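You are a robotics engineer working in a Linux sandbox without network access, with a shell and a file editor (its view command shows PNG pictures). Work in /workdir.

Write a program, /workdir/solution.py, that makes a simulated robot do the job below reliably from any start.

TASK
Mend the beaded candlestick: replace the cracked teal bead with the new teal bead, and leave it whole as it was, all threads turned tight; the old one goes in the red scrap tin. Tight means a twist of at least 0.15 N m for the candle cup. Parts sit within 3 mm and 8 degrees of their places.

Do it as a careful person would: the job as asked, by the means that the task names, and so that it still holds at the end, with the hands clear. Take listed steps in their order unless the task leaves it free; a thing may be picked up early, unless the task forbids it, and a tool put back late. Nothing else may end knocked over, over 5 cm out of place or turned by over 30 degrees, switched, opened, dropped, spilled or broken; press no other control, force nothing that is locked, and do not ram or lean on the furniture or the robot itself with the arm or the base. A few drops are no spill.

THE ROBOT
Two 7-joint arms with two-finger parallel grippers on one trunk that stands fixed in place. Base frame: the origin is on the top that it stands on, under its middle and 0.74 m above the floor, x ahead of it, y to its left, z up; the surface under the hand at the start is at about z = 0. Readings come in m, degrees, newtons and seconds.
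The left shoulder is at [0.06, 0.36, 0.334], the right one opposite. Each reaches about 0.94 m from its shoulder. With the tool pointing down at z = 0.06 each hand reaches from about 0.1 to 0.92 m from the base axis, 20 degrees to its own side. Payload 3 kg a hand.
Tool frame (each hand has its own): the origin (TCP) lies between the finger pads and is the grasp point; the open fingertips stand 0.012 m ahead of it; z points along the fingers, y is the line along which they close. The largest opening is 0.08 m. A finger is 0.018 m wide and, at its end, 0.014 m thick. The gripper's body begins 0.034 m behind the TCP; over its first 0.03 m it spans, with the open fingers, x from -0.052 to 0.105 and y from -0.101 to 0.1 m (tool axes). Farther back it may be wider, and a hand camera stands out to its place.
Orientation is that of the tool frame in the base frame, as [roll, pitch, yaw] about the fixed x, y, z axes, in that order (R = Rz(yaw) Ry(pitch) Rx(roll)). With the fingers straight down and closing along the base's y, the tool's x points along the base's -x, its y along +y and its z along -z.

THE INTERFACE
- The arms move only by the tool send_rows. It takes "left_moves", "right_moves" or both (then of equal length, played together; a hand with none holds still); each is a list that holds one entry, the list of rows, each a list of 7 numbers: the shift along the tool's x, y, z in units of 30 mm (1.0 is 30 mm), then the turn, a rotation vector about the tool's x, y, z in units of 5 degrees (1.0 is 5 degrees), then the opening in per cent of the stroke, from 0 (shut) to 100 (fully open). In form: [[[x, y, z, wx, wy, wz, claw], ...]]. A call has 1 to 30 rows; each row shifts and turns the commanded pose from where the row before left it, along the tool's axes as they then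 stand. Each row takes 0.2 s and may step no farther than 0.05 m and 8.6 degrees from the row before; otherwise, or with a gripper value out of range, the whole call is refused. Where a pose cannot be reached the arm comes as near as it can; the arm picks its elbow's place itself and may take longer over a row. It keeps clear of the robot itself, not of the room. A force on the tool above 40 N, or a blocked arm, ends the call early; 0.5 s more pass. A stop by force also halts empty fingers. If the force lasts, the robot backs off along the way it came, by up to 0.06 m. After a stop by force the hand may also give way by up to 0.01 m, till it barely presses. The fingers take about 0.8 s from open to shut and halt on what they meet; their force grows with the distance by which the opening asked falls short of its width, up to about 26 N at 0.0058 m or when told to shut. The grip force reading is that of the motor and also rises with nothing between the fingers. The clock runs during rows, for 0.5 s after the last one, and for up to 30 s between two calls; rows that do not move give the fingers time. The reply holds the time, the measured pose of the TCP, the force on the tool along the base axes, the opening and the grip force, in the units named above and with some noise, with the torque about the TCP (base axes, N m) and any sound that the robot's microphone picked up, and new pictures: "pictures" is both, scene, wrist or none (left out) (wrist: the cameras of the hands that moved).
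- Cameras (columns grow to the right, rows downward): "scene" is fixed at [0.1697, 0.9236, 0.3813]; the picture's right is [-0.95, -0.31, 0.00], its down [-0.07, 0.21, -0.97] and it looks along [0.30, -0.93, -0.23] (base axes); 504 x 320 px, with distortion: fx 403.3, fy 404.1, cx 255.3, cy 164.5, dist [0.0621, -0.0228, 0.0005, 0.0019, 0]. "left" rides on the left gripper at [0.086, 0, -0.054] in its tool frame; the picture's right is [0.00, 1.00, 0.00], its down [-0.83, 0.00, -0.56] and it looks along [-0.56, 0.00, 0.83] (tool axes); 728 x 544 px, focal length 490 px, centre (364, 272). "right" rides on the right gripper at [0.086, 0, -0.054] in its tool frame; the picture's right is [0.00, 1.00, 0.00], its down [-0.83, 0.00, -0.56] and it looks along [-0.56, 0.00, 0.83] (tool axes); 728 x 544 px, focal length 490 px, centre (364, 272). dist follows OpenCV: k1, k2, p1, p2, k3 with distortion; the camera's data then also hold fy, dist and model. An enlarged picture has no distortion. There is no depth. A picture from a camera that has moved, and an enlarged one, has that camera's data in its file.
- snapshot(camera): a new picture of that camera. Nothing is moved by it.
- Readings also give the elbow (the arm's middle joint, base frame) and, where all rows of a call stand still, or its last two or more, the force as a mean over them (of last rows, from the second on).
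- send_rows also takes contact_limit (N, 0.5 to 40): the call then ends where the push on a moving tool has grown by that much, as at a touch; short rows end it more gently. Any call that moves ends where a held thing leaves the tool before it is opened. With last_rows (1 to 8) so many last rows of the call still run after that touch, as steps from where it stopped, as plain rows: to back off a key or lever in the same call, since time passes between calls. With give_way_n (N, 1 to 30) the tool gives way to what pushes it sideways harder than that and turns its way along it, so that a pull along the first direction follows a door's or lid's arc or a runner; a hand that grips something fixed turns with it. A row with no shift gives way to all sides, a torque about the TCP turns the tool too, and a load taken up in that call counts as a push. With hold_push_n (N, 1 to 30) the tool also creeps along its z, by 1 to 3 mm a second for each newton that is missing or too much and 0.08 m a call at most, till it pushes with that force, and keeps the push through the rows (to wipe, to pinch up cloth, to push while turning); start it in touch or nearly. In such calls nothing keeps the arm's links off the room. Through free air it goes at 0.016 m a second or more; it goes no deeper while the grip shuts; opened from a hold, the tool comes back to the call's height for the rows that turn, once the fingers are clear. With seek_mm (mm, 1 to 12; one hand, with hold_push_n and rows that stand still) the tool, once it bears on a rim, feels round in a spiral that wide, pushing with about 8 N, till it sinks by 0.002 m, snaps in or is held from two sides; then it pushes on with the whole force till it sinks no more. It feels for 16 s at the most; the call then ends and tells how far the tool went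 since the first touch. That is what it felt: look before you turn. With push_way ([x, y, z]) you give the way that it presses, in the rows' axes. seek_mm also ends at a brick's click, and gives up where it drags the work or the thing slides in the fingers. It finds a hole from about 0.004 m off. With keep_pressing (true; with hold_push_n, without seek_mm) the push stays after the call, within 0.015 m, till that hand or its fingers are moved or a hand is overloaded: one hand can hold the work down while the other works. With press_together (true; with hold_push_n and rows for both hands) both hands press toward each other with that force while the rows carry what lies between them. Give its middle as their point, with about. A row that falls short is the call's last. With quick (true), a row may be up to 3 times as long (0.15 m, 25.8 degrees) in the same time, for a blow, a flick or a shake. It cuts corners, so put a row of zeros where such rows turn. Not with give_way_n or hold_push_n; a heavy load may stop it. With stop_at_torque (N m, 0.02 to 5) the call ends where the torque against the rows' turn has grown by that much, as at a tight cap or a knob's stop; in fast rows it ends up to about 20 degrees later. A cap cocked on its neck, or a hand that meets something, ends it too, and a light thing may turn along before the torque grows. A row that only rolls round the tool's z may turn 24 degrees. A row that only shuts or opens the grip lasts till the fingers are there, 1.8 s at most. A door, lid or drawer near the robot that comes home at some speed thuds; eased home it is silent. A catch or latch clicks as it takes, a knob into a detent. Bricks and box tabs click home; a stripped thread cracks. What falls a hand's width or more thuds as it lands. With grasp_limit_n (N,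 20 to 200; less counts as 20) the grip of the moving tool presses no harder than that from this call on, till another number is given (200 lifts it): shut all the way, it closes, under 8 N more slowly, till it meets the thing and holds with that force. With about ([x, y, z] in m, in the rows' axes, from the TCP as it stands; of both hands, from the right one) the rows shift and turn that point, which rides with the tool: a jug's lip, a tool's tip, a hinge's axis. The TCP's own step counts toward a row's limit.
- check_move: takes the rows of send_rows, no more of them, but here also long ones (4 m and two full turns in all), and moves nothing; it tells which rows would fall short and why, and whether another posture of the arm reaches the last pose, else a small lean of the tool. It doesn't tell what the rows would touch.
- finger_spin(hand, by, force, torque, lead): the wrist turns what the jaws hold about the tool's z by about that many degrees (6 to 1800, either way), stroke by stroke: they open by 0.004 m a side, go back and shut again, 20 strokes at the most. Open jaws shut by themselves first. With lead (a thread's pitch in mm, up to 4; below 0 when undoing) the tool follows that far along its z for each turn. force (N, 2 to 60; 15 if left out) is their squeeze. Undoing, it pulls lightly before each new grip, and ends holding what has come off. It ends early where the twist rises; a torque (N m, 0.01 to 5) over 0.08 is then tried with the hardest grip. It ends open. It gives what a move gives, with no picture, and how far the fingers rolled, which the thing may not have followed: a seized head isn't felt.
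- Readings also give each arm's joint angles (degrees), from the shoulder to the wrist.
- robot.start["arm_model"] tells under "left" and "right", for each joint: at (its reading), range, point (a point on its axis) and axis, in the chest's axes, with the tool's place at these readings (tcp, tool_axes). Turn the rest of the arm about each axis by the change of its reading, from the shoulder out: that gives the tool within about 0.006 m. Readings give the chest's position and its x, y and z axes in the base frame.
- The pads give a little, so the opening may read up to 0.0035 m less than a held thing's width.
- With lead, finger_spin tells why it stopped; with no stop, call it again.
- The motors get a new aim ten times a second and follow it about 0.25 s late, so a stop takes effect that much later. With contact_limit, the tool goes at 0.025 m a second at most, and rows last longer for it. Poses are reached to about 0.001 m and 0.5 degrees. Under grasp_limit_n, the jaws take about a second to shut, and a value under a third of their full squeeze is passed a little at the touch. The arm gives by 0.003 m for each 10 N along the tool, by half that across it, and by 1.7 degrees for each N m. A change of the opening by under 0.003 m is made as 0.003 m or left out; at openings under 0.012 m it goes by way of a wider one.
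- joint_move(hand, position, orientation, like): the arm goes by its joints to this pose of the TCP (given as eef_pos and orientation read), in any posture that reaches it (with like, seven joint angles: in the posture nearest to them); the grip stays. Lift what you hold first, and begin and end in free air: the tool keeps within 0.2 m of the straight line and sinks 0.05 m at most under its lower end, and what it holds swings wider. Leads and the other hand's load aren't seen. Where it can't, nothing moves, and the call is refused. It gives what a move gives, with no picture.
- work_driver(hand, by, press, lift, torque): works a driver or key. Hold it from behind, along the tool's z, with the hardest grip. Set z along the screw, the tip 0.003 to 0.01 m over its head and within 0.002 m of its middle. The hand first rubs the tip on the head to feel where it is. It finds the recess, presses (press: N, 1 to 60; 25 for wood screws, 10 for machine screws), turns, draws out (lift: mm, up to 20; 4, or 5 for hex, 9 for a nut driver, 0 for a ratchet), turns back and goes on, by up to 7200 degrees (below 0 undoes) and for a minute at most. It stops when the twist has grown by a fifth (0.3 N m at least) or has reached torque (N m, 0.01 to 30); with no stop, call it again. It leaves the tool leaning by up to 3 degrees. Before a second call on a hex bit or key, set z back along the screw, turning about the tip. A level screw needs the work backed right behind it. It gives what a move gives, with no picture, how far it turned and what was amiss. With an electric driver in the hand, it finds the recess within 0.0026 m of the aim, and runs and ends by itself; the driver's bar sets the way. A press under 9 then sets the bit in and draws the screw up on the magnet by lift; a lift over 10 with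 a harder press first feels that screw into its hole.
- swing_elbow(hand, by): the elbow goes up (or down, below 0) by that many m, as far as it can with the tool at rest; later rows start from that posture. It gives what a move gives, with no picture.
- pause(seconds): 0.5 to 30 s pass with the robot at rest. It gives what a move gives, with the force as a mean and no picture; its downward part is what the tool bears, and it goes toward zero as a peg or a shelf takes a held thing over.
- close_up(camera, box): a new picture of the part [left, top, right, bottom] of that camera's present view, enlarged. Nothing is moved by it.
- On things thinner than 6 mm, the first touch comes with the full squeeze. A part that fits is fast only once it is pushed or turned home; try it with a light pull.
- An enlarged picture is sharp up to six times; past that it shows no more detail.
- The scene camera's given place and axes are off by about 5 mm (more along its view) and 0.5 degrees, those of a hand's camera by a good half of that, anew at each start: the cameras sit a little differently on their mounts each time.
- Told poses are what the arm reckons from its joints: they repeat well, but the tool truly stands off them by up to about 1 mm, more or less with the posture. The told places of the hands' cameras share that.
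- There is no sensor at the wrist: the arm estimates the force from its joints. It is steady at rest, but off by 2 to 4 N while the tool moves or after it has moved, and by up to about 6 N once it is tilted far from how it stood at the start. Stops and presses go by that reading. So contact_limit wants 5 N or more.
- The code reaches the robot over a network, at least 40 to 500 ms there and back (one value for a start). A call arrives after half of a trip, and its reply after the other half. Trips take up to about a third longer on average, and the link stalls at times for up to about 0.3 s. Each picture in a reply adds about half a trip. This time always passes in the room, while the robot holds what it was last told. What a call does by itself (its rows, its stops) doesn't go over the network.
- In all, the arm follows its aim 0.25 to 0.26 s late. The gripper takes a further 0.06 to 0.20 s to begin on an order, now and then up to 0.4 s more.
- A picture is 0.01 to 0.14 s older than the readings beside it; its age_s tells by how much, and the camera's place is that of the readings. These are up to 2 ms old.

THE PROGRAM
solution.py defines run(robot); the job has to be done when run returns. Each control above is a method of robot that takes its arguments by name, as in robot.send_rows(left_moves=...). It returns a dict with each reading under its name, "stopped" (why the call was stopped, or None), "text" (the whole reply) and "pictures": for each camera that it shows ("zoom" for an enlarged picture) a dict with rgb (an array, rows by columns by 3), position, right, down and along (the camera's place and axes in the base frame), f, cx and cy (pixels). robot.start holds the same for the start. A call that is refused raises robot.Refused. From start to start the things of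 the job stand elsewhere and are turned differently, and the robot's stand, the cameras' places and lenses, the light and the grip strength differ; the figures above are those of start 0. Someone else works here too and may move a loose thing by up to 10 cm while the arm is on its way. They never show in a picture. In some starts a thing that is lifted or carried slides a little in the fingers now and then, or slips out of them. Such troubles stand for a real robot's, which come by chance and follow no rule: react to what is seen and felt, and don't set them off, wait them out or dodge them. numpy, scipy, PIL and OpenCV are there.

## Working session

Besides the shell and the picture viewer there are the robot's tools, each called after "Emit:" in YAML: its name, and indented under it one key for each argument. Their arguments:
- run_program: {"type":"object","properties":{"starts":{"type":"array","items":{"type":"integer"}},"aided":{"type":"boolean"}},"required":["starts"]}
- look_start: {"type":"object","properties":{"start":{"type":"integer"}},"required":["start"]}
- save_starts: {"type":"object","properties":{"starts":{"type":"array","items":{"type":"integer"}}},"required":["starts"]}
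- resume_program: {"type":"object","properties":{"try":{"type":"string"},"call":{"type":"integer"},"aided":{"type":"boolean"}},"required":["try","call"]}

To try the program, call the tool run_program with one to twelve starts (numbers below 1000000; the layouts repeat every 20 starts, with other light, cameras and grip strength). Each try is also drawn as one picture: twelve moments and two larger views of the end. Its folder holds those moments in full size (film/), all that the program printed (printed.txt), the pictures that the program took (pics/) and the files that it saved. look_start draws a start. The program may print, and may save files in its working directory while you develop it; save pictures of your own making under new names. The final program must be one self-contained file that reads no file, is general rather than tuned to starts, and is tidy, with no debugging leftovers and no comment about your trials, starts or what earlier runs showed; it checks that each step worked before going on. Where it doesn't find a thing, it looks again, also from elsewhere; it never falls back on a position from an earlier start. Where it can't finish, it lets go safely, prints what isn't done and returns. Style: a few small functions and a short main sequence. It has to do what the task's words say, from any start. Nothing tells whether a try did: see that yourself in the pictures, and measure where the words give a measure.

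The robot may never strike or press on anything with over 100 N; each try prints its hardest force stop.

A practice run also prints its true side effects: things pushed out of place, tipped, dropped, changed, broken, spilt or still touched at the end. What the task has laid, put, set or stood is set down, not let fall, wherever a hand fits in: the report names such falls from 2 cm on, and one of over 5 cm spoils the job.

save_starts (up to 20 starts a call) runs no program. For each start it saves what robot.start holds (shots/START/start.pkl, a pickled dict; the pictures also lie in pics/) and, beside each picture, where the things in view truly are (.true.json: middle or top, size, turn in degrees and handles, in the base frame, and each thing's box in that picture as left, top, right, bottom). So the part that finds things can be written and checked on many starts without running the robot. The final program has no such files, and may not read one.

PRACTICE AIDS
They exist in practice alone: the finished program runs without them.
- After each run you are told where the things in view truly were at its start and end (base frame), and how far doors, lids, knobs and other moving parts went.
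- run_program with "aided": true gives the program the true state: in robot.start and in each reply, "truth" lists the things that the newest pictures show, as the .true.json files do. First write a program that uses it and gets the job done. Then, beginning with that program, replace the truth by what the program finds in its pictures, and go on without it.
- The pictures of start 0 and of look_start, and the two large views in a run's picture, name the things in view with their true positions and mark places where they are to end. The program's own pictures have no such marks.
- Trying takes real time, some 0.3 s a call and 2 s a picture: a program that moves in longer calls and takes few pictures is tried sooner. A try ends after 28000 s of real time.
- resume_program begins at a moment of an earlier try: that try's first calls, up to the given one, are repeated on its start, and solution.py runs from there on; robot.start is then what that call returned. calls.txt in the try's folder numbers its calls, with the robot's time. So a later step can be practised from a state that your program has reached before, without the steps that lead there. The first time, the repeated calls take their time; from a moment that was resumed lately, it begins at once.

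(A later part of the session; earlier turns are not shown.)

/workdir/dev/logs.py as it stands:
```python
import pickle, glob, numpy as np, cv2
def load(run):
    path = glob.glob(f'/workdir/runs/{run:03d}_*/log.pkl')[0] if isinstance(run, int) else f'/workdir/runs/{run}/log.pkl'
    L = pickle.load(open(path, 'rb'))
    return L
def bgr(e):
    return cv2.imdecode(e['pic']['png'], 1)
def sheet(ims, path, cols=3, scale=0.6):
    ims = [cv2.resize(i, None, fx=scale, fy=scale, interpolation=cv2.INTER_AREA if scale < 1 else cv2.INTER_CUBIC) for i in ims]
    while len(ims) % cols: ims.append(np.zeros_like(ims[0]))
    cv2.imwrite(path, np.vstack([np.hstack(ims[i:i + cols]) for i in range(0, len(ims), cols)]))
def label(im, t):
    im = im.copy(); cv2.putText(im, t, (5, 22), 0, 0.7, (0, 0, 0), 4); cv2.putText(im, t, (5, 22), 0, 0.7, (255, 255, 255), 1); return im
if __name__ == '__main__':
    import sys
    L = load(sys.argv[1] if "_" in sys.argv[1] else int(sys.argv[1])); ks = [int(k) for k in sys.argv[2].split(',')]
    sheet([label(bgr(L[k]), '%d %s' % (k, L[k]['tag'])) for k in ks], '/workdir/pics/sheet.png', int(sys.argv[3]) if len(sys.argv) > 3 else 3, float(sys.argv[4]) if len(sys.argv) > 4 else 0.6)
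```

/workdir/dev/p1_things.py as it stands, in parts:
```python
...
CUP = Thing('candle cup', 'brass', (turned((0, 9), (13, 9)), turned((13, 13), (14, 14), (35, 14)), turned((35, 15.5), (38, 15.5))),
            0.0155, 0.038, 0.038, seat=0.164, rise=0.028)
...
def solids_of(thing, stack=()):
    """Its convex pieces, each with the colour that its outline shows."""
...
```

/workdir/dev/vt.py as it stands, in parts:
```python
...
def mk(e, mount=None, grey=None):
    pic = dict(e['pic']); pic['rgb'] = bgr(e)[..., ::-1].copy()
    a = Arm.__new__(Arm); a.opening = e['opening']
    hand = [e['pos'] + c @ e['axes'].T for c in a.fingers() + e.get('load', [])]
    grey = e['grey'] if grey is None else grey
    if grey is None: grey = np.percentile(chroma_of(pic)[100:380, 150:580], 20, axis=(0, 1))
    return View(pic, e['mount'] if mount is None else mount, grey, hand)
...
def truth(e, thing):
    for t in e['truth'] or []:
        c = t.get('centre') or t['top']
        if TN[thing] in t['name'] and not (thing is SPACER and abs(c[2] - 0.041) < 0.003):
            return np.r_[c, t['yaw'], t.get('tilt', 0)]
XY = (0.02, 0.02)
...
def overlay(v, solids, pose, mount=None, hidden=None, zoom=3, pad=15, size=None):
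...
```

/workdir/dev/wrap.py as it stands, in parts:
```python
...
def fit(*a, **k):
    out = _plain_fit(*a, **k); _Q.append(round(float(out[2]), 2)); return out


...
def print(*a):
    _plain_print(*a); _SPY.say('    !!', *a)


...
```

```bash
cd /workdir/runs; for s in 1 2 4 6 7; do echo start $s; grep "# stroke" 025_start$s/debug.txt | awk '{printf "%s:%s ", $4, $6} END {print ""}'; done; grep -n -B7 -A1 '!!' 025_start1/debug.txt | sed -e 's/ q\[[^]]*\]//' | cut -c1-230
```

```text
start 1
-75:0.08 -240:0.19 -240:-0.09 -240:0.00 -240:-0.04 -240:0.03 -240:-0.11 -240:0.03 -240:0.00 -240:0.00 -240:0.00 217:-0.27 217:0.11 217:-0.06 217:0.06 217:-0.03 217:-0.09 217:0.06 217:-0.01 140:0.04 140:0.19 30:-0.18 30:0.08 30:0.01 30:0.06 30:0.05 30:0.23 20:0.24 
start 2
-75:-0.04 -240:-0.03 -240:-0.01 -240:-0.11 -240:-0.09 -240:0.01 -240:-0.04 -240:0.03 -240:0.03 -240:-0.01 -240:0.00 223:0.00 223:-0.03 223:-0.01 223:-0.02 223:0.03 223:0.06 223:0.03 223:0.02 208:-0.08 30:0.03 30:0.03 30:0.01 30:0.03 30:0.04 30:0.07 30:0.15 30:0.20 20:0.27 
start 4
-75:0.03 -240:0.11 -240:-0.18 -240:-0.01 -240:-0.13 -240:0.00 -240:0.01 -240:0.01 -240:0.11 -240:-0.23 -240:-0.01 222:-0.07 222:0.03 222:-0.01 222:-0.11 222:0.02 222:0.23 222:0.04 222:0.02 123:0.05 123:-0.11 30:0.16 30:-0.03 30:0.01 30:0.00 30:0.04 30:0.09 30:0.16 20:0.24 
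start 6
-75:0.03 -240:0.03 -240:0.04 -240:0.09 -240:-0.01 -240:0.10 -240:0.00 -240:0.02 -240:-0.06 -240:0.03 -240:0.02 222:0.01 222:0.05 222:0.01 222:0.07 222:-0.09 222:-0.09 222:-0.03 222:0.00 236:-0.04 30:0.01 30:-0.01 30:0.01 30:0.05 30:0.03 30:0.05 30:0.12 30:0.22 20:0.24 
start 7
-75:0.01 -240:0.05 -240:-0.03 -240:-0.02 -240:-0.02 -240:0.03 -240:0.01 -240:0.00 -240:0.00 -240:0.00 -240:0.00 227:-0.01 227:0.01 227:-0.05 227:0.01 227:-0.03 227:-0.02 227:-0.03 227:-0.01 129:0.05 129:0.01 30:0.01 30:0.02 30:0.05 30:0.10 30:0.18 20:0.22 
215-166 SHOT 24 thread.take.pick new bead ~ 
216-    # find new bead True [316.8 183.3  12. ]
217-167 t=326 thread.take.pick new bead r[316.1 186.0 72.1] h290/53 F[-2 -0 -2] Tz0.76 op68.2/0  ~ 
218-168 t=328 thread.take.pick.reach new bead r[315.8 186.6 49.3] h290/53 F[-1 -1 -2] Tz0.48 op68.2/0 STOP8 touch (line) ~ orange 266,254,26 t0 y-32
219-169 t=329 thread.take.pick.reach new bead r[315.4 186.5 53.4] h290/53 F[-1 -1 -3] Tz0.57 op68.2/0  ~ 
220-170 t=330 thread.take.pick.reach new bead r[316.6 186.1 48.3] h290/53 F[-2 -0 -3] Tz0.65 op68.2/0 STOP4 touch (line) ~ orange 266,255,26 t0 y-33
221-171 t=332 thread.take.pick.reach new bead r[315.9 186.7 52.0] h290/53 F[-2 -2 -4] Tz0.57 op68.2/0  ~ 
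222:    !! Looking again: something is in the way of the fingers.
223-172 t=334 take_stock.survey  r[315.3 185.6 245.1] h290/53 F[-2 -0 -2] Tz0.65 op68.2/0  ~ 
--
242-179 SHOT 27 thread.take.pick new bead ~ 
243-    # find new bead True [316.7 183.4  12. ]
244-180 t=350 thread.take.pick new bead r[315.9 186.3 72.4] h290/53 F[-2 -2 -3] Tz0.66 op68.2/0  ~ 
245-181 t=352 thread.take.pick.reach new bead r[315.7 187.4 49.3] h290/53 F[-1 -0 -2] Tz0.57 op68.2/0 STOP7 touch (line) ~ 
246-182 t=354 thread.take.pick.reach new bead r[315.6 187.2 53.8] h290/53 F[-1 -1 -2] Tz0.64 op68.2/0  ~ 
247-183 t=355 thread.take.pick.reach new bead r[315.4 186.7 49.0] h290/53 F[-0 -1 -1] Tz0.61 op68.2/0 STOP4 touch (line) ~ 
248-184 t=356 thread.take.pick.reach new bead r[315.1 186.7 53.0] h290/53 F[-1 -1 -3] Tz0.49 op68.2/0  ~ 
249:    !! Looking again: something is in the way of the fingers.
250-185 t=359 take_stock.survey  r[314.8 185.2 244.8] h290/53 F[-1 -2 -3] Tz0.61 op68.2/0  ~ 
--
269-192 SHOT 30 thread.take.pick new bead ~ 
270-    # find new bead True [316.9 183.3  12. ]
271-193 t=375 thread.take.pick new bead r[316.4 187.0 71.9] h290/53 F[-2 -1 -1] Tz0.72 op68.2/0  ~ 
272-194 t=377 thread.take.pick.reach new bead r[315.5 186.9 48.4] h290/53 F[-0 -1 -1] Tz0.56 op68.2/0 STOP8 touch (line) ~ orange 265,254,26 t0 y-34
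273-195 t=378 thread.take.pick.reach new bead r[315.1 186.2 52.3] h290/53 F[-1 0 -3] Tz0.57 op68.2/0  ~ orange 265,255,26 t0 y-34
274-196 t=380 thread.take.pick.reach new bead r[316.6 186.8 46.5] h290/52 F[-0 -2 -3] Tz0.56 op68.2/0 STOP5 touch (line) ~ orange 265,254,26 t0 y-35
275-197 t=381 thread.take.pick.reach new bead r[316.2 186.4 50.1] h290/53 F[-1 -0 -3] Tz0.30 op68.2/0  ~ 
276:    !! Looking again: something is in the way of the fingers.
277-198 t=384 take_stock.survey  r[316.2 185.8 246.1] h290/53 F[-1 -1 -3] Tz0.47 op68.2/0  ~ 
--
296-205 SHOT 33 thread.take.pick new bead ~ 
297-    # find new bead True [316.9 183.4  12. ]
298-206 t=400 thread.take.pick new bead r[316.3 186.6 72.6] h290/53 F[0 -1 -2] Tz0.65 op68.2/0  ~ 
299-207 t=402 thread.take.pick.reach new bead r[316.1 187.0 48.1] h290/53 F[-1 -0 -2] Tz0.58 op68.2/0 STOP8 touch (line) ~ 
300-208 t=404 thread.take.pick.reach new bead r[315.7 186.7 51.8] h290/53 F[-1 -0 -3] Tz0.36 op68.2/0  ~ 
301-209 t=405 thread.take.pick.reach new bead r[316.6 187.1 45.4] h290/53 F[-0 -1 -2] Tz0.72 op68.2/0 STOP5 touch (line) ~ orange 262,255,26 t0 y-37
302-210 t=406 thread.take.pick.reach new bead r[315.3 186.7 49.6] h290/53 F[-1 -1 -3] Tz0.40 op68.2/0  ~ 
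303:    !! Looking again: something is in the way of the fingers.
304-211 t=409 take_stock.survey  r[315.3 185.9 245.4] h290/53 F[-1 -0 -2] Tz0.51 op68.2/0  ~ 
--
325-219 t=425 thread.take.pick new bead r[315.7 186.6 72.4] h290/53 F[-1 -1 -2] Tz0.91 op68.2/0  ~ 
326-220 t=428 thread.take.pick.reach new bead r[316.6 186.2 32.9] h290/53 F[-2 -1 -2] Tz0.71 op68.2/0  ~ orange 257,255,26 t0 y-36
327-221 t=429 thread.take.pick.reach new bead r[315.1 185.8 34.0] h290/53 F[-1 -0 -3] Tz0.64 op68.2/0  ~ orange 256,254,26 t0 y-35
328-222 t=431 thread.take.pick.grasp new bead r[315.2 185.8 34.0] h290/53 F[-1 -0 -3] Tz0.63 op47.0/21  ~ 
329-223 t=433 thread.take.pick new bead r[315.5 185.9 73.1] h290/53 F[-1 -1 -5] Tz0.57 op47.0/21  ~ new 317,182,69 t0 y-92
330-    # heading_for new bead [323. -17.  82.] tilt 53: 248 rating 28.0
331-224 t=434 thread.come_over.hover new bead r[316.3 185.9 156.4] h290/53 F[-2 -1 -3] Tz0.56 op39.0/0 STOP4 the held thing left the tool (meas) ~ new 363,194,36 t73 y-46 | pan 356,251,18 t0 y-84
332:    !! Looking again: the part slipped from the fingers.
333-225 t=435 take_stock.let_go new bead r[316.4 185.5 156.0] h290/53 F[-1 -1 -3] Tz0.48 op60.2/0  ~ new 344,170,30 t0 y0
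--
689-492 t=902 screw.stroke  r[324.7 -15.8 194.1] h272/-0 F[-2 0 0] Tz0.19 op41.9/0  ~ 
690-    # stroke turn 20 twist 0.24
691-493 t=904 screw.cup_lift.come_over.hover  r[324.1 -16.3 245.7] h272/-0 F[-1 2 -1] Tz0.05 op41.9/0  ~ 
692-494 t=906 screw.cup_lift.come_over.hover  r[324.6 -15.5 244.9] h263/-0 F[0 1 -1] Tz0.14 op41.9/0  ~ 
693-495 SHOT 67 screw.cup_lift.come_over.hover  ~ 
694-    # find candlestick True [324.8 -15.1  12. ]
695-    # lift_of candle cup -0.25
696:    !! The candlestick is mended.
697-496 t=909 withdraw  r[338.7 89.9 529.9] h180/27 F[-1 2 -0] Tz0.22 op41.9/0  ~ 
```

```bash
cd /workdir/runs; grep -n "candle cup" 025_start5/debug.txt | grep "#\|SHOT" | cut -c1-200 | head -40
```

```text
24:    # lift_of candle cup -0.21 q[0.98, 0.98, 0.21]
28:    # lift_of candle cup -0.46 q[1.0, 1.0, 0.2]
100:    # lift_of candle cup 7.58 q[0.8, 0.84, 0.85]
101:    # heading_for candle cup [265. 116. 171.] tilt 0: 262 rating 28.0
103: 77 SHOT 8 park.take.take_off.come_over.hover candle cup ~ 
111:    # heading_for candle cup [351. 303.  12.] tilt 0: 216 rating 26.7
114: 86 SHOT 9 park.set_down.come_over.hover candle cup ~ 
120: 92 SHOT 10 park.set_down candle cup ~ 
121:    # find candle cup True [351.4 303.4  12. ] q[0.7, 0.7]
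362:    # heading_for candle cup [351. 303.  12.] tilt 0: 231 rating 26.9
363:    # heading_for candle cup [351. 303.  12.] tilt 0: 231 rating 26.9
364:    # heading_for candle cup [351. 303.  12.] tilt 25: 156 rating 24.2
365:    # heading_for candle cup [351. 303.  12.] tilt -15: 321 rating 25.9
367:270 SHOT 43 screw.thread.take.pick.come_over.hover candle cup ~ 
368:    # find candle cup False [351.4 303.4  12. ] q[0.41, 0.4, 0.21, 0.19, 0.23]
374:    # find candle cup True [353.  305.6  12. ] q[0.6, 0.6, 0.51, 0.25, 0.23]
375:    # heading_for candle cup [353. 306.  12.] tilt 0: 231 rating 26.1
376:    # heading_for candle cup [353. 306.  12.] tilt 0: 231 rating 26.1
377:    # heading_for candle cup [353. 306.  12.] tilt 25: 156 rating 23.0
378:    # heading_for candle cup [353. 306.  12.] tilt -15: 321 rating 25.8
380:274 SHOT 45 screw.thread.take.pick.come_over.hover candle cup ~ 
381:    # find candle cup False [353.  305.6  12. ] q[0.39, 0.41, 0.21, 0.18, 0.22]
387:    # find candle cup True [353.  305.6  12. ] q[0.6, 0.59, 0.24, 0.49, 0.49]
388:    # heading_for candle cup [353. 306.  12.] tilt 0: 231 rating 26.1
389:    # heading_for candle cup [353. 306.  12.] tilt 0: 231 rating 26.1
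390:    # heading_for candle cup [353. 306.  12.] tilt 25: 156 rating 23.0
391:    # heading_for candle cup [353. 306.  12.] tilt -15: 321 rating 25.9
393:278 SHOT 47 screw.thread.take.pick.come_over.hover candle cup ~ 
394:    # find candle cup False [353.  305.6  12. ] q[0.42, 0.39, 0.22, 0.19, 0.22]
400:    # find candle cup True [353.2 305.8  12. ] q[0.6, 0.6, 0.25, 0.5, 0.51]
401:    # heading_for candle cup [353. 306.  12.] tilt 0: 231 rating 26.0
402:    # heading_for candle cup [353. 306.  12.] tilt 0: 231 rating 26.0
403:    # heading_for candle cup [353. 306.  12.] tilt 25: 156 rating 22.9
404:    # heading_for candle cup [353. 306.  12.] tilt -15: 321 rating 25.8
406:282 SHOT 49 screw.thread.take.pick.come_over.hover candle cup ~ 
407:    # find candle cup False [353.2 305.8  12. ] q[0.43, 0.44, 0.17, 0.22, 0.19]
413:    # find candle cup True [352.8 306.   12. ] q[0.61, 0.62, 0.28, 0.48, 0.49]
414:    # heading_for candle cup [353. 306.  12.] tilt 0: 231 rating 26.0
415:    # heading_for candle cup [353. 306.  12.] tilt 0: 231 rating 26.0
416:    # heading_for candle cup [353. 306.  12.] tilt 25: 156 rating 22.9
```

```bash
cd /workdir/dev; cat > t15.py <<'EOF'
from vt import *
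L = load('025_start5')
ims = []
for k in (10, 43, 44):
    e = L[k]; v = mk(e); t = truth(e, CUP)
    pose = np.r_[t[:2], 0.012, 0, 0, 0]
    p, _, q = fit([v], solids_of(CUP), pose, XY)
    print(k, q, p[:3], t)
    ims.append(overlay(v, solids_of(CUP), p))
    vv = mk(e); vv.picture['rgb'] = np.uint8(np.dstack([v.tint['brass']] * 3) * 400)
    ims.append(overlay(vv, solids_of(CUP), p))
cv2.imwrite('/workdir/pics/sheet.png', np.vstack([np.hstack(ims[0::2]), np.hstack(ims[1::2])]))
EOF
python3 t15.py; sed -n '200,216p;330,362p' ../runs/025_start1/debug.txt | sed -e 's/ q\[[0-9 -]*\]//' | cut -c1-200
```

```text
10 0.6953125 [0.35136727 0.3033981  0.012     ] [ 0.351  0.303  0.031 61.     0.   ]
43 0.390625 [0.35190997 0.30379951 0.012     ] [ 0.351  0.303  0.031 61.     0.   ]
44 0.6010362694300518 [0.35299251 0.30564293 0.012     ] [ 0.351  0.303  0.031 61.     0.   ]
157 t=309 scrap.touch_down  r[365.0 -199.0 41.8] h177/20 F[-0 -0 2] Tz0.37 op47.2/21 STOP17 touch (line) ~ cracked 363,-199,37 t32 y179
158 t=310 scrap.let_go cracked bead r[364.9 -199.0 41.7] h177/20 F[-1 -1 1] Tz0.37 op60.2/0  ~ cracked 363,-197,37 t34 y-177
159 t=312 scrap  r[363.6 -198.7 122.1] h177/20 F[1 0 0] Tz0.14 op60.2/0  ~ 
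160 SHOT 22 scrap  ~ 
    # find cracked bead True [ 365.5 -195.7   16. ] q[0.74]
    # heading_for new bead [317. 183.  12.] tilt 53: 290 rating 8.2
    # heading_for new bead [317. 183.  12.] tilt 0: 245 rating 22.4
    # heading_for new bead [317. 183.  12.] tilt 25: 275 rating 24.3
    # heading_for new bead [317. 183.  12.] tilt -15: 230 rating 17.4
161 t=314 thread.take.pick.come_over.hover new bead r[363.1 -199.0 245.2] h177/20 F[-1 -0 -1] Tz0.05 op68.2/0  ~ 
162 t=318 thread.take.pick.come_over.hover new bead r[317.5 182.9 246.5] h290/-0 F[-0 -0 0] Tz0.00 op68.2/0  ~ 
163 SHOT 23 thread.take.pick.come_over.hover new bead ~ 
    # find new bead True [316.9 182.8  12. ] q[1.0]
164 t=321 thread.take.pick.descend new bead r[315.9 185.9 245.1] h290/53 F[-1 -1 -3] Tz0.52 op68.2/0  ~ 
165 t=324 thread.take.pick.descend new bead r[316.4 186.1 93.4] h290/53 F[-2 -2 -2] Tz0.84 op68.2/0  ~ 
166 SHOT 24 thread.take.pick new bead ~ 
    # find new bead True [316.8 183.3  12. ] q[1.0]
    # heading_for new bead [323. -17.  82.] tilt 53: 248 rating 28.0
224 t=434 thread.come_over.hover new bead r[316.3 185.9 156.4] h290/53 F[-2 -1 -3] Tz0.56 op39.0/0 STOP4 the held thing left the tool (meas) ~ new 363,194,36 t73 y-46 | pan 356,251,18 t0 y-84
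    !! Looking again: the part slipped from the fingers.
225 t=435 take_stock.let_go new bead r[316.4 185.5 156.0] h290/53 F[-1 -1 -3] Tz0.48 op60.2/0  ~ new 344,170,30 t0 y0
226 t=437 take_stock.survey  r[316.2 186.0 244.9] h290/53 F[-2 -1 -2] Tz0.53 op60.2/0  ~ 
227 t=441 take_stock.survey  r[340.3 89.6 530.2] h180/27 F[-0 1 -1] Tz0.19 op60.2/0  ~ 
228 SHOT 37 take_stock.survey  ~ 
    # find candlestick True [323.  -16.4  12. ] q[0.97]
    # find scrap tin True [ 364.  -200.2   12. ] q[1.0]
    # find drip pan True [355.9 252.2  12. ] q[1.0]
    # find orange bead True [256.2 256.   12. ] q[1.0]
    # find candle cup True [413.1 176.1  12. ] q[0.73]
    # find brass spacer True [242.9  60.6  12. ] q[1.0]
229 t=444 take_stock.hover new bead r[323.2 -16.3 245.6] h233/-0 F[-2 -0 -0] Tz0.36 op60.2/0  ~ 
230 SHOT 38 take_stock.hover new bead ~ 
    # find candlestick True [323.1 -16.5  12. ] q[1.0]
    # lift_of new bead None q[0.0]
231 t=447 take_stock.survey new bead r[339.7 89.7 529.1] h180/27 F[-2 1 -0] Tz0.30 op60.2/0  ~ 
232 SHOT 39 take_stock.survey new bead ~ 
    # find new bead True [344.4 170.6  12. ] q[1.0]
    # heading_for new bead [344. 171.  12.] tilt 53: 302 rating 5.2
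    # heading_for new bead [344. 171.  12.] tilt 0: 317 rating 14.5
    # heading_for new bead [344. 171.  12.] tilt 25: 317 rating 15.3
    # heading_for new bead [344. 171.  12.] tilt -15: 317 rating 11.0
233 t=452 thread.take.pick.come_over.hover new bead r[344.9 171.4 246.1] h317/-0 F[-1 0 0] Tz0.20 op68.2/0  ~ 
234 SHOT 40 thread.take.pick.come_over.hover new bead ~ 
    # find new bead True [344.3 170.6  12. ] q[1.0]
235 t=454 thread.take.pick.descend new bead r[344.0 170.0 244.3] h317/-0 F[-0 0 0] Tz0.34 op68.2/0  ~ 
236 t=457 thread.take.pick.descend new bead r[344.6 170.7 93.3] h317/-0 F[-0 1 0] Tz0.24 op68.2/0  ~ 
237 SHOT 41 thread.take.pick new bead ~ 
    # find new bead True [343.7 171.   12. ] q[0.98]
238 t=458 thread.take.pick new bead r[343.7 170.8 72.1] h317/-0 F[-1 0 -0] Tz0.30 op68.2/0  ~ 
239 t=460 thread.take.pick.reach new bead r[344.2 171.7 33.8] h317/-0 F[-1 1 -0] Tz0.55 op68.2/0  ~ 
```

View /workdir/pics/sheet.png

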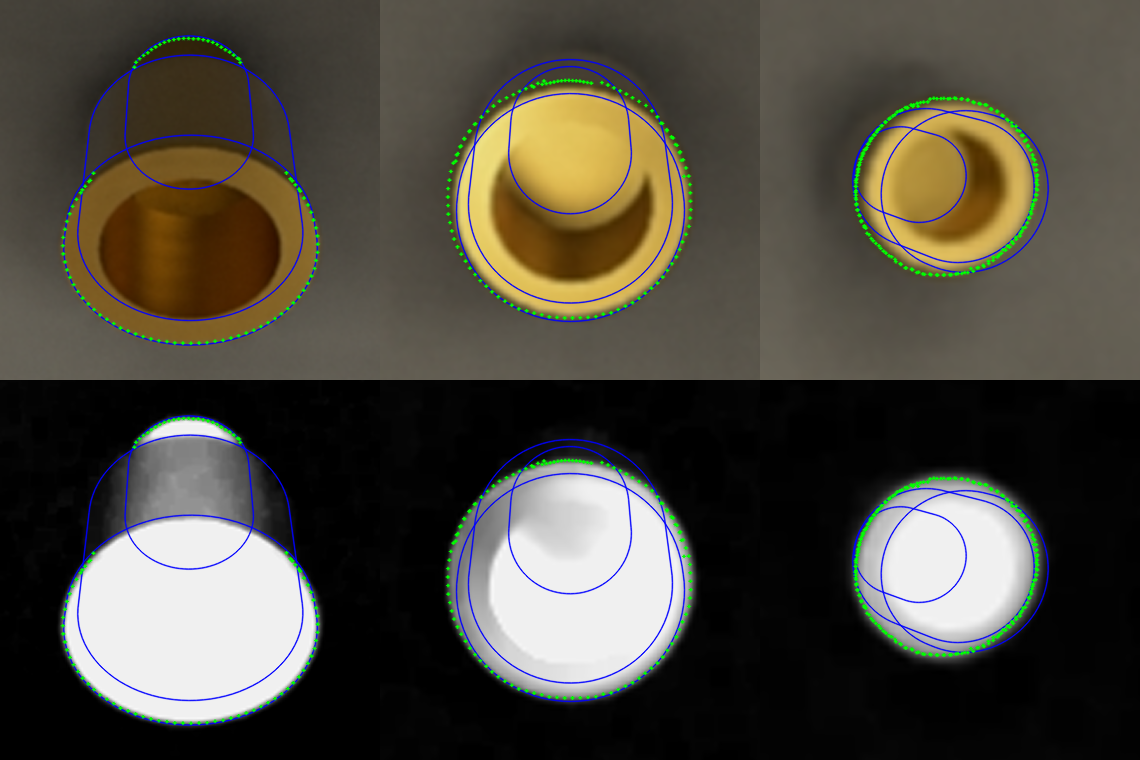

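```bash
cd /workdir; ls runs/025_start1/film | head -20; python3 - <<'EOF'
import cv2, json, numpy as np
im = cv2.imread('/workdir/start0/pics/000_scene.png'); print(im.shape)
cv2.imwrite('/workdir/pics/a.png', cv2.resize(im, None, fx=2, fy=2, interpolation=cv2.INTER_CUBIC))
EOF
```

```text
00_0s.png
01_39s.png
02_75s.png
03_116s.png
04_165s.png
05_232s.png
06_291s.png
07_405s.png
08_561s.png
09_691s.png
10_810s.png
11_910s.png
(320, 504, 3)
```

View /workdir/runs/025_start1/film.png

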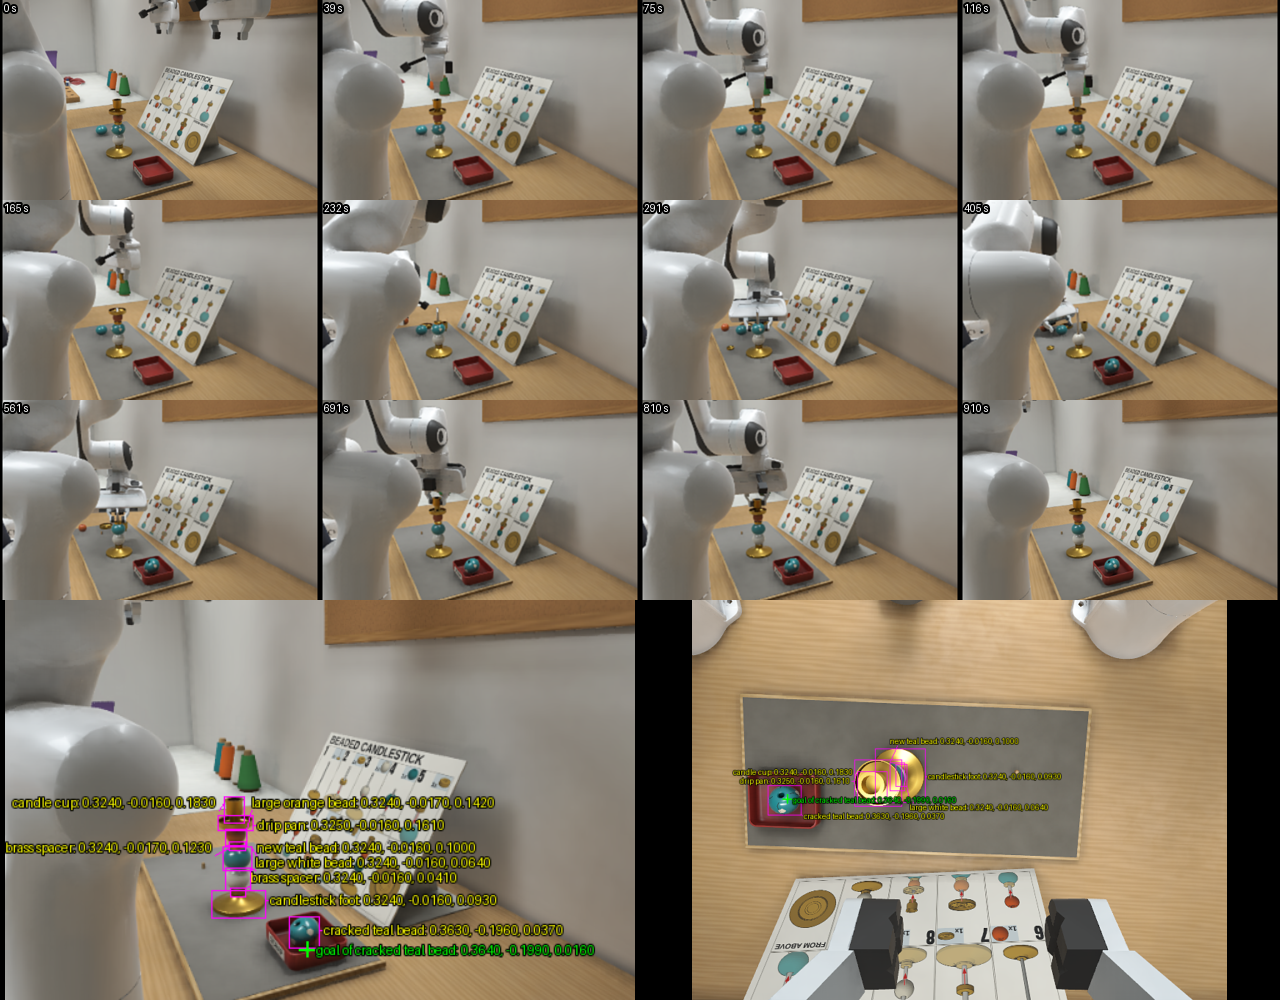

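```bash
cd /workdir; python3 - <<'EOF'
import cv2, numpy as np
ims = []
for n in ('01_39s', '09_691s', '08_561s'):
    im = cv2.imread('/workdir/runs/025_start1/film/%s.png' % n); h, w = im.shape[:2]
    print(im.shape)
    ims.append(cv2.resize(im[int(.05*h):int(.7*h), int(.2*w):int(.55*w)], (420, 490), interpolation=cv2.INTER_CUBIC))
cv2.imwrite('/workdir/pics/a.png', np.hstack(ims))
EOF
```

```text
(400, 640, 3)
(400, 640, 3)
(400, 640, 3)
```

View /workdir/pics/a.png

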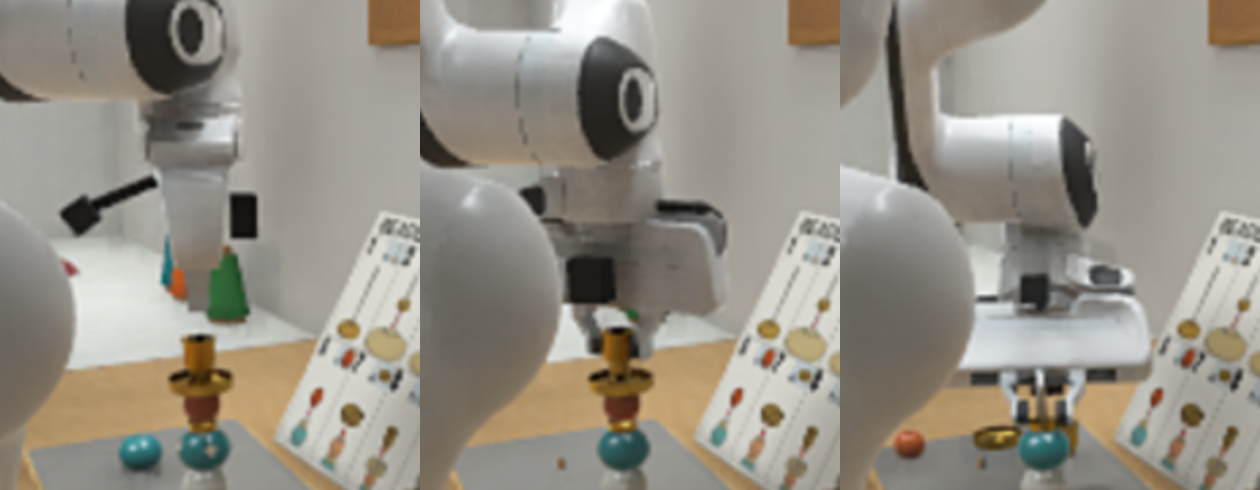

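```bash
cd /workdir/runs; for s in 4 1; do grep -B3 "# stroke turn [23]0 " 025_start$s/debug.txt | grep -v "^--" | sed -e 's/[|~] \(new\|spacer\|orange\|pan\|scrap\|cracked\) [^|]*//g' -e 's/ t0 / /g;s/screw.stroke//' | awk 'NR%4!=3' | cut -c1-190 | head -24; done
```

```text
384 t=702   r[406.1 247.3 192.2] h250/-0 F[-2 1 -1] Tz-0.07 op41.5/0 q[44 36 20 90 -14 56 -2]  
385 t=704   r[404.4 245.7 192.9] h280/-0 F[-0 1 0] Tz0.08 op41.5/0 q[40 37 25 90 -18 56 -30]  ~ 
    # stroke turn 30 twist 0.16
391 t=712   r[406.2 247.4 191.5] h251/-0 F[1 -0 -0] Tz0.31 op41.5/0 q[44 36 19 90 -14 56 -2]  
392 t=714   r[405.6 247.2 191.8] h280/0 F[0 0 -1] Tz0.22 op41.5/0 q[40 37 25 90 -18 57 -30]  ~ 
    # stroke turn 30 twist -0.03
398 t=722   r[406.1 247.2 191.7] h251/-0 F[1 0 -1] Tz0.03 op42.4/0 q[44 36 20 90 -14 56 -2]  
399 t=724   r[404.6 245.6 191.5] h280/-0 F[-1 -0 -1] Tz0.16 op42.4/0 q[40 37 25 90 -18 56 -30]  ~ 
    # stroke turn 30 twist 0.01
405 t=732   r[406.1 246.6 191.4] h250/-0 F[-0 1 0] Tz0.27 op42.4/0 q[44 36 20 90 -14 56 -2]  ~ 
406 t=734   r[405.2 246.1 192.0] h280/-0 F[-2 1 -0] Tz0.16 op42.4/0 q[40 37 25 90 -18 57 -30]  ~ 
    # stroke turn 30 twist 0.00
412 t=742   r[406.0 246.6 192.0] h251/-0 F[-1 2 1] Tz0.21 op42.4/0 q[44 36 20 90 -14 56 -2]  ~ 
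413 t=743   r[405.4 245.4 191.8] h280/-0 F[-1 1 -0] Tz0.03 op42.4/0 q[40 37 25 90 -18 56 -30]  ~ 
    # stroke turn 30 twist 0.04
419 t=752   r[406.5 246.4 191.6] h250/-0 F[-1 0 -0] Tz0.19 op41.8/0 q[44 36 20 90 -14 56 -2]  
420 t=753   r[404.9 245.8 192.6] h280/0 F[-0 -0 0] Tz0.02 op41.8/0 q[40 37 25 90 -18 57 -30]  ~ 
    # stroke turn 30 twist 0.09
426 t=762   r[406.1 245.8 191.2] h251/-0 F[-0 -1 -0] Tz0.12 op41.8/0 q[44 36 20 90 -14 56 -3]  ~ 
427 t=763   r[405.5 244.6 191.2] h280/-0 F[-0 0 -1] Tz0.08 op41.8/0 q[40 37 25 90 -18 56 -30]  ~ 
    # stroke turn 30 twist 0.16
433 t=772   r[405.8 246.1 191.0] h261/-0 F[-1 1 1] Tz0.10 op41.8/0 q[43 36 21 90 -15 56 -12]  ~ 
434 t=773   r[405.1 245.3 191.5] h280/0 F[0 1 0] Tz0.00 op41.8/0 q[40 37 25 90 -18 57 -30]  ~ 
    # stroke turn 20 twist 0.24
448 t=837   r[324.7 -15.5 192.2] h243/0 F[-1 1 -0] Tz0.34 op41.9/0 q[25 -7 28 149 5 37 -14]  
449 t=839   r[323.8 -16.8 192.2] h273/0 F[-0 1 0] Tz0.12 op41.9/0 q[28 -7 25 149 5 37 -44]  ~ 
    # stroke turn 30 twist -0.18
455 t=847   r[324.2 -16.0 192.6] h243/-0 F[-1 1 -1] Tz0.38 op41.9/0 q[26 -7 27 149 5 37 -14]  
456 t=849   r[323.1 -16.5 192.5] h272/-0 F[-1 0 -0] Tz0.19 op41.9/0 q[28 -7 25 149 5 37 -44]  ~ 
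    # stroke turn 30 twist 0.08
462 t=858   r[324.2 -16.4 193.0] h243/-0 F[-2 1 -0] Tz0.28 op41.9/0 q[26 -7 27 149 5 37 -14]  
463 t=859   r[323.4 -18.1 192.9] h273/-0 F[-1 1 -1] Tz0.17 op41.9/0 q[28 -7 25 150 5 37 -44]  ~ 
    # stroke turn 30 twist 0.01
469 t=868   r[324.0 -16.5 193.6] h243/-0 F[-1 1 -1] Tz0.24 op41.9/0 q[26 -7 27 149 5 37 -14]  ~ 
470 t=870   r[322.2 -17.6 193.4] h273/-0 F[-0 2 -2] Tz0.21 op41.9/0 q[29 -7 24 150 5 37 -44]  ~ 
    # stroke turn 30 twist 0.06
476 t=878   r[324.2 -16.0 193.1] h243/-0 F[-0 0 -1] Tz0.18 op41.9/0 q[26 -7 27 149 5 37 -14]  ~ 
477 t=880   r[323.7 -17.9 193.4] h273/-0 F[-1 1 -1] Tz0.29 op41.9/0 q[29 -7 24 149 5 37 -44]  ~ 
    # stroke turn 30 twist 0.05
483 t=889   r[324.4 -15.8 193.6] h243/-0 F[-1 0 -1] Tz0.13 op41.9/0 q[27 -7 26 149 5 37 -14]  
484 t=891   r[323.4 -17.1 193.3] h272/-0 F[0 1 -0] Tz0.19 op41.9/0 q[29 -7 24 149 5 37 -44]  ~ 
    # stroke turn 30 twist 0.23
490 t=900   r[324.3 -16.2 194.0] h253/-0 F[-1 2 -1] Tz0.31 op41.9/0 q[28 -7 25 149 5 37 -24]  
491 t=901   r[322.4 -17.3 193.7] h273/-0 F[-1 1 1] Tz0.24 op41.9/0 q[29 -7 24 150 4 37 -43]  ~ 
    # stroke turn 20 twist 0.24
```

```bash
cd /workdir/runs; f(){ awk -v a=$2 -v b=$3 '($1>=a && $1<=b && $2 ~ /^t=/) || (/# stroke/ && last>=a && last<=b) {print} {if ($2 ~ /^t=/) last=$1}' $1/debug.txt | sed -e 's/[|~] \(new\|spacer\|orange\|pan\|scrap\|cracked\) [^|]*//g' -e 's/ t0 / /g;s/screw.stroke//' | cut -c1-150; }; f 025_start4 378 390; echo; f 025_start1 441 454; echo; f 025_start1 477 489
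```

```text
378 t=693 screw.round_cup.reach  r[406.4 247.5 192.5] h280/0 F[0 0 -0] Tz0.23 op41.7/0 q[40 37 25 89 -18 57 -30]  ~ 
379 t=694 screw.round_cup.reach  r[405.7 247.1 192.6] h280/0 F[-0 0 -1] Tz0.24 op41.7/0 q[40 37 25 90 -18 57 -30]  ~ 
380 t=696   r[405.6 247.3 192.3] h280/0 F[1 -0 -1] Tz0.23 op28.5/40 q[40 37 25 90 -18 57 -30]  
381 t=697   r[405.7 247.5 192.3] h280/-0 F[-2 -5 10] Tz0.23 op28.5/40 q[40 37 25 90 -18 57 -30]  ~ 
382 t=698   r[405.6 247.5 192.3] h280/0 F[0 -2 9] Tz0.25 op28.5/40 q[40 37 25 90 -18 57 -30]  
383 t=700   r[405.9 247.2 192.3] h250/-0 F[2 2 9] Tz0.09 op28.5/40 q[44 36 20 90 -14 56 -2]  | cup 405,246,183 y-13
384 t=702   r[406.1 247.3 192.2] h250/-0 F[-2 1 -1] Tz-0.07 op41.5/0 q[44 36 20 90 -14 56 -2]  
385 t=704   r[404.4 245.7 192.9] h280/-0 F[-0 1 0] Tz0.08 op41.5/0 q[40 37 25 90 -18 56 -30]  ~ 
386 t=705   r[405.9 247.3 191.7] h280/-0 F[-1 -1 1] Tz0.12 op41.5/0 q[40 37 25 90 -18 57 -30]  ~ 
    # stroke turn 30 twist 0.16
387 t=706   r[405.6 247.3 191.7] h280/-0 F[-3 -1 1] Tz0.11 op28.5/40 q[40 37 25 90 -18 57 -30]  ~ 
388 t=707   r[405.8 247.7 191.8] h280/-0 F[-4 -4 10] Tz0.46 op28.5/40 q[40 37 25 90 -18 57 -30]  ~ foot 406,246,93 y-78 | cup 406,247,183 y-13
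389 t=708   r[405.6 247.4 191.7] h280/-0 F[-2 -2 9] Tz0.40 op28.5/40 q[40 37 25 90 -18 57 -30]  ~ foot 405,246,93 y-78 | cup 405,246,183 y-13
390 t=710   r[406.2 247.4 191.6] h251/-0 F[0 -2 10] Tz0.28 op28.5/40 q[44 36 19 90 -14 56 -2]  ~ cup 405,246,183 y-42

441 t=826 screw.round_cup.descend  r[324.3 -15.9 220.5] h273/0 F[-1 1 -0] Tz0.23 op41.8/0 q[28 -10 25 148 6 42 -45]  ~ 
442 t=828 screw.round_cup.reach  r[324.8 -15.2 192.8] h273/0 F[-0 1 0] Tz0.44 op41.8/0 q[27 -6 26 149 4 37 -43]  ~ 
443 t=830 screw.round_cup.reach  r[324.4 -15.7 192.6] h273/0 F[-1 1 0] Tz0.20 op41.8/0 q[27 -7 26 149 4 37 -43]  ~ 
444 t=831   r[324.2 -15.5 192.4] h273/0 F[-4 1 -0] Tz0.36 op27.8/32 q[27 -7 26 149 4 37 -43]  ~ 
445 t=832   r[324.3 -15.3 192.4] h273/0 F[-6 -4 16] Tz0.35 op27.8/33 q[27 -6 26 149 4 37 -43]  
446 t=833   r[324.3 -15.4 192.4] h273/0 F[-5 -1 14] Tz0.35 op27.8/33 q[27 -7 26 149 4 37 -43]  
447 t=835   r[324.7 -15.5 192.3] h243/0 F[-2 2 13] Tz0.16 op27.8/33 q[25 -7 28 149 5 37 -14]  ~ cup 324,-16,183 y-42
448 t=837   r[324.7 -15.5 192.2] h243/0 F[-1 1 -0] Tz0.34 op41.9/0 q[25 -7 28 149 5 37 -14]  
449 t=839   r[323.8 -16.8 192.2] h273/0 F[-0 1 0] Tz0.12 op41.9/0 q[28 -7 25 149 5 37 -44]  ~ 
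450 t=840   r[324.2 -16.1 192.8] h272/-0 F[-0 1 0] Tz0.20 op41.9/0 q[28 -7 25 149 5 37 -43]  ~ 
    # stroke turn 30 twist -0.18
451 t=841   r[324.1 -16.2 192.8] h272/-0 F[-1 0 1] Tz0.19 op27.8/33 q[28 -7 25 149 5 37 -43]  ~ 
452 t=842   r[324.2 -16.0 192.8] h272/-0 F[-4 -4 16] Tz0.16 op27.8/33 q[28 -7 25 149 5 37 -43]  
453 t=843   r[324.1 -16.0 192.8] h272/0 F[-1 -3 15] Tz0.13 op27.8/33 q[28 -7 25 149 5 37 -43]  
454 t=846   r[324.2 -15.9 192.6] h243/-0 F[-2 -1 13] Tz0.46 op27.8/33 q[26 -7 27 149 5 37 -14]  ~ cup 324,-16,183 y-72

477 t=880   r[323.7 -17.9 193.4] h273/-0 F[-1 1 -1] Tz0.29 op41.9/0 q[29 -7 24 149 5 37 -44]  ~ 
478 t=881   r[324.4 -15.8 193.8] h273/-0 F[-1 1 -1] Tz0.31 op41.9/0 q[29 -7 24 149 5 37 -44]  ~ 
    # stroke turn 30 twist 0.05
479 t=882   r[324.2 -15.8 193.8] h273/-0 F[-1 1 -1] Tz0.36 op27.8/33 q[29 -7 24 149 5 37 -44]  ~ 
480 t=884   r[324.4 -15.6 193.8] h273/0 F[-5 -3 14] Tz0.33 op27.8/33 q[29 -7 24 149 4 37 -44]  
481 t=884   r[324.3 -15.8 193.8] h273/-0 F[-2 2 12] Tz0.27 op27.8/33 q[29 -7 24 149 5 37 -44]  
482 t=887   r[324.3 -15.8 193.7] h243/-0 F[1 0 13] Tz0.36 op27.8/33 q[27 -7 26 149 5 37 -14]  | cup 324,-16,183 y168
483 t=889   r[324.4 -15.8 193.6] h243/-0 F[-1 0 -1] Tz0.13 op41.9/0 q[27 -7 26 149 5 37 -14]  
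484 t=891   r[323.4 -17.1 193.3] h272/-0 F[0 1 -0] Tz0.19 op41.9/0 q[29 -7 24 149 5 37 -44]  ~ 
485 t=892   r[324.0 -16.2 194.1] h272/-0 F[-1 -0 -0] Tz0.09 op41.9/0 q[29 -7 24 149 5 37 -43]  ~ 
    # stroke turn 30 twist 0.23
486 t=894   r[324.3 -16.2 194.1] h272/-0 F[1 -0 -0] Tz0.14 op27.8/33 q[29 -7 24 149 5 37 -43]  
487 t=895   r[324.5 -16.0 194.1] h272/-0 F[-4 -5 15] Tz0.18 op27.8/33 q[29 -7 24 149 5 37 -44]  
488 t=896   r[324.3 -16.1 194.1] h272/-0 F[2 0 13] Tz0.26 op27.8/33 q[29 -7 24 149 5 37 -44]  ~ 
489 t=897   r[324.2 -16.2 194.0] h253/-0 F[2 2 12] Tz0.55 op27.8/33 q[28 -7 25 149 5 37 -24]  | cup 324,-16,183 y149
```

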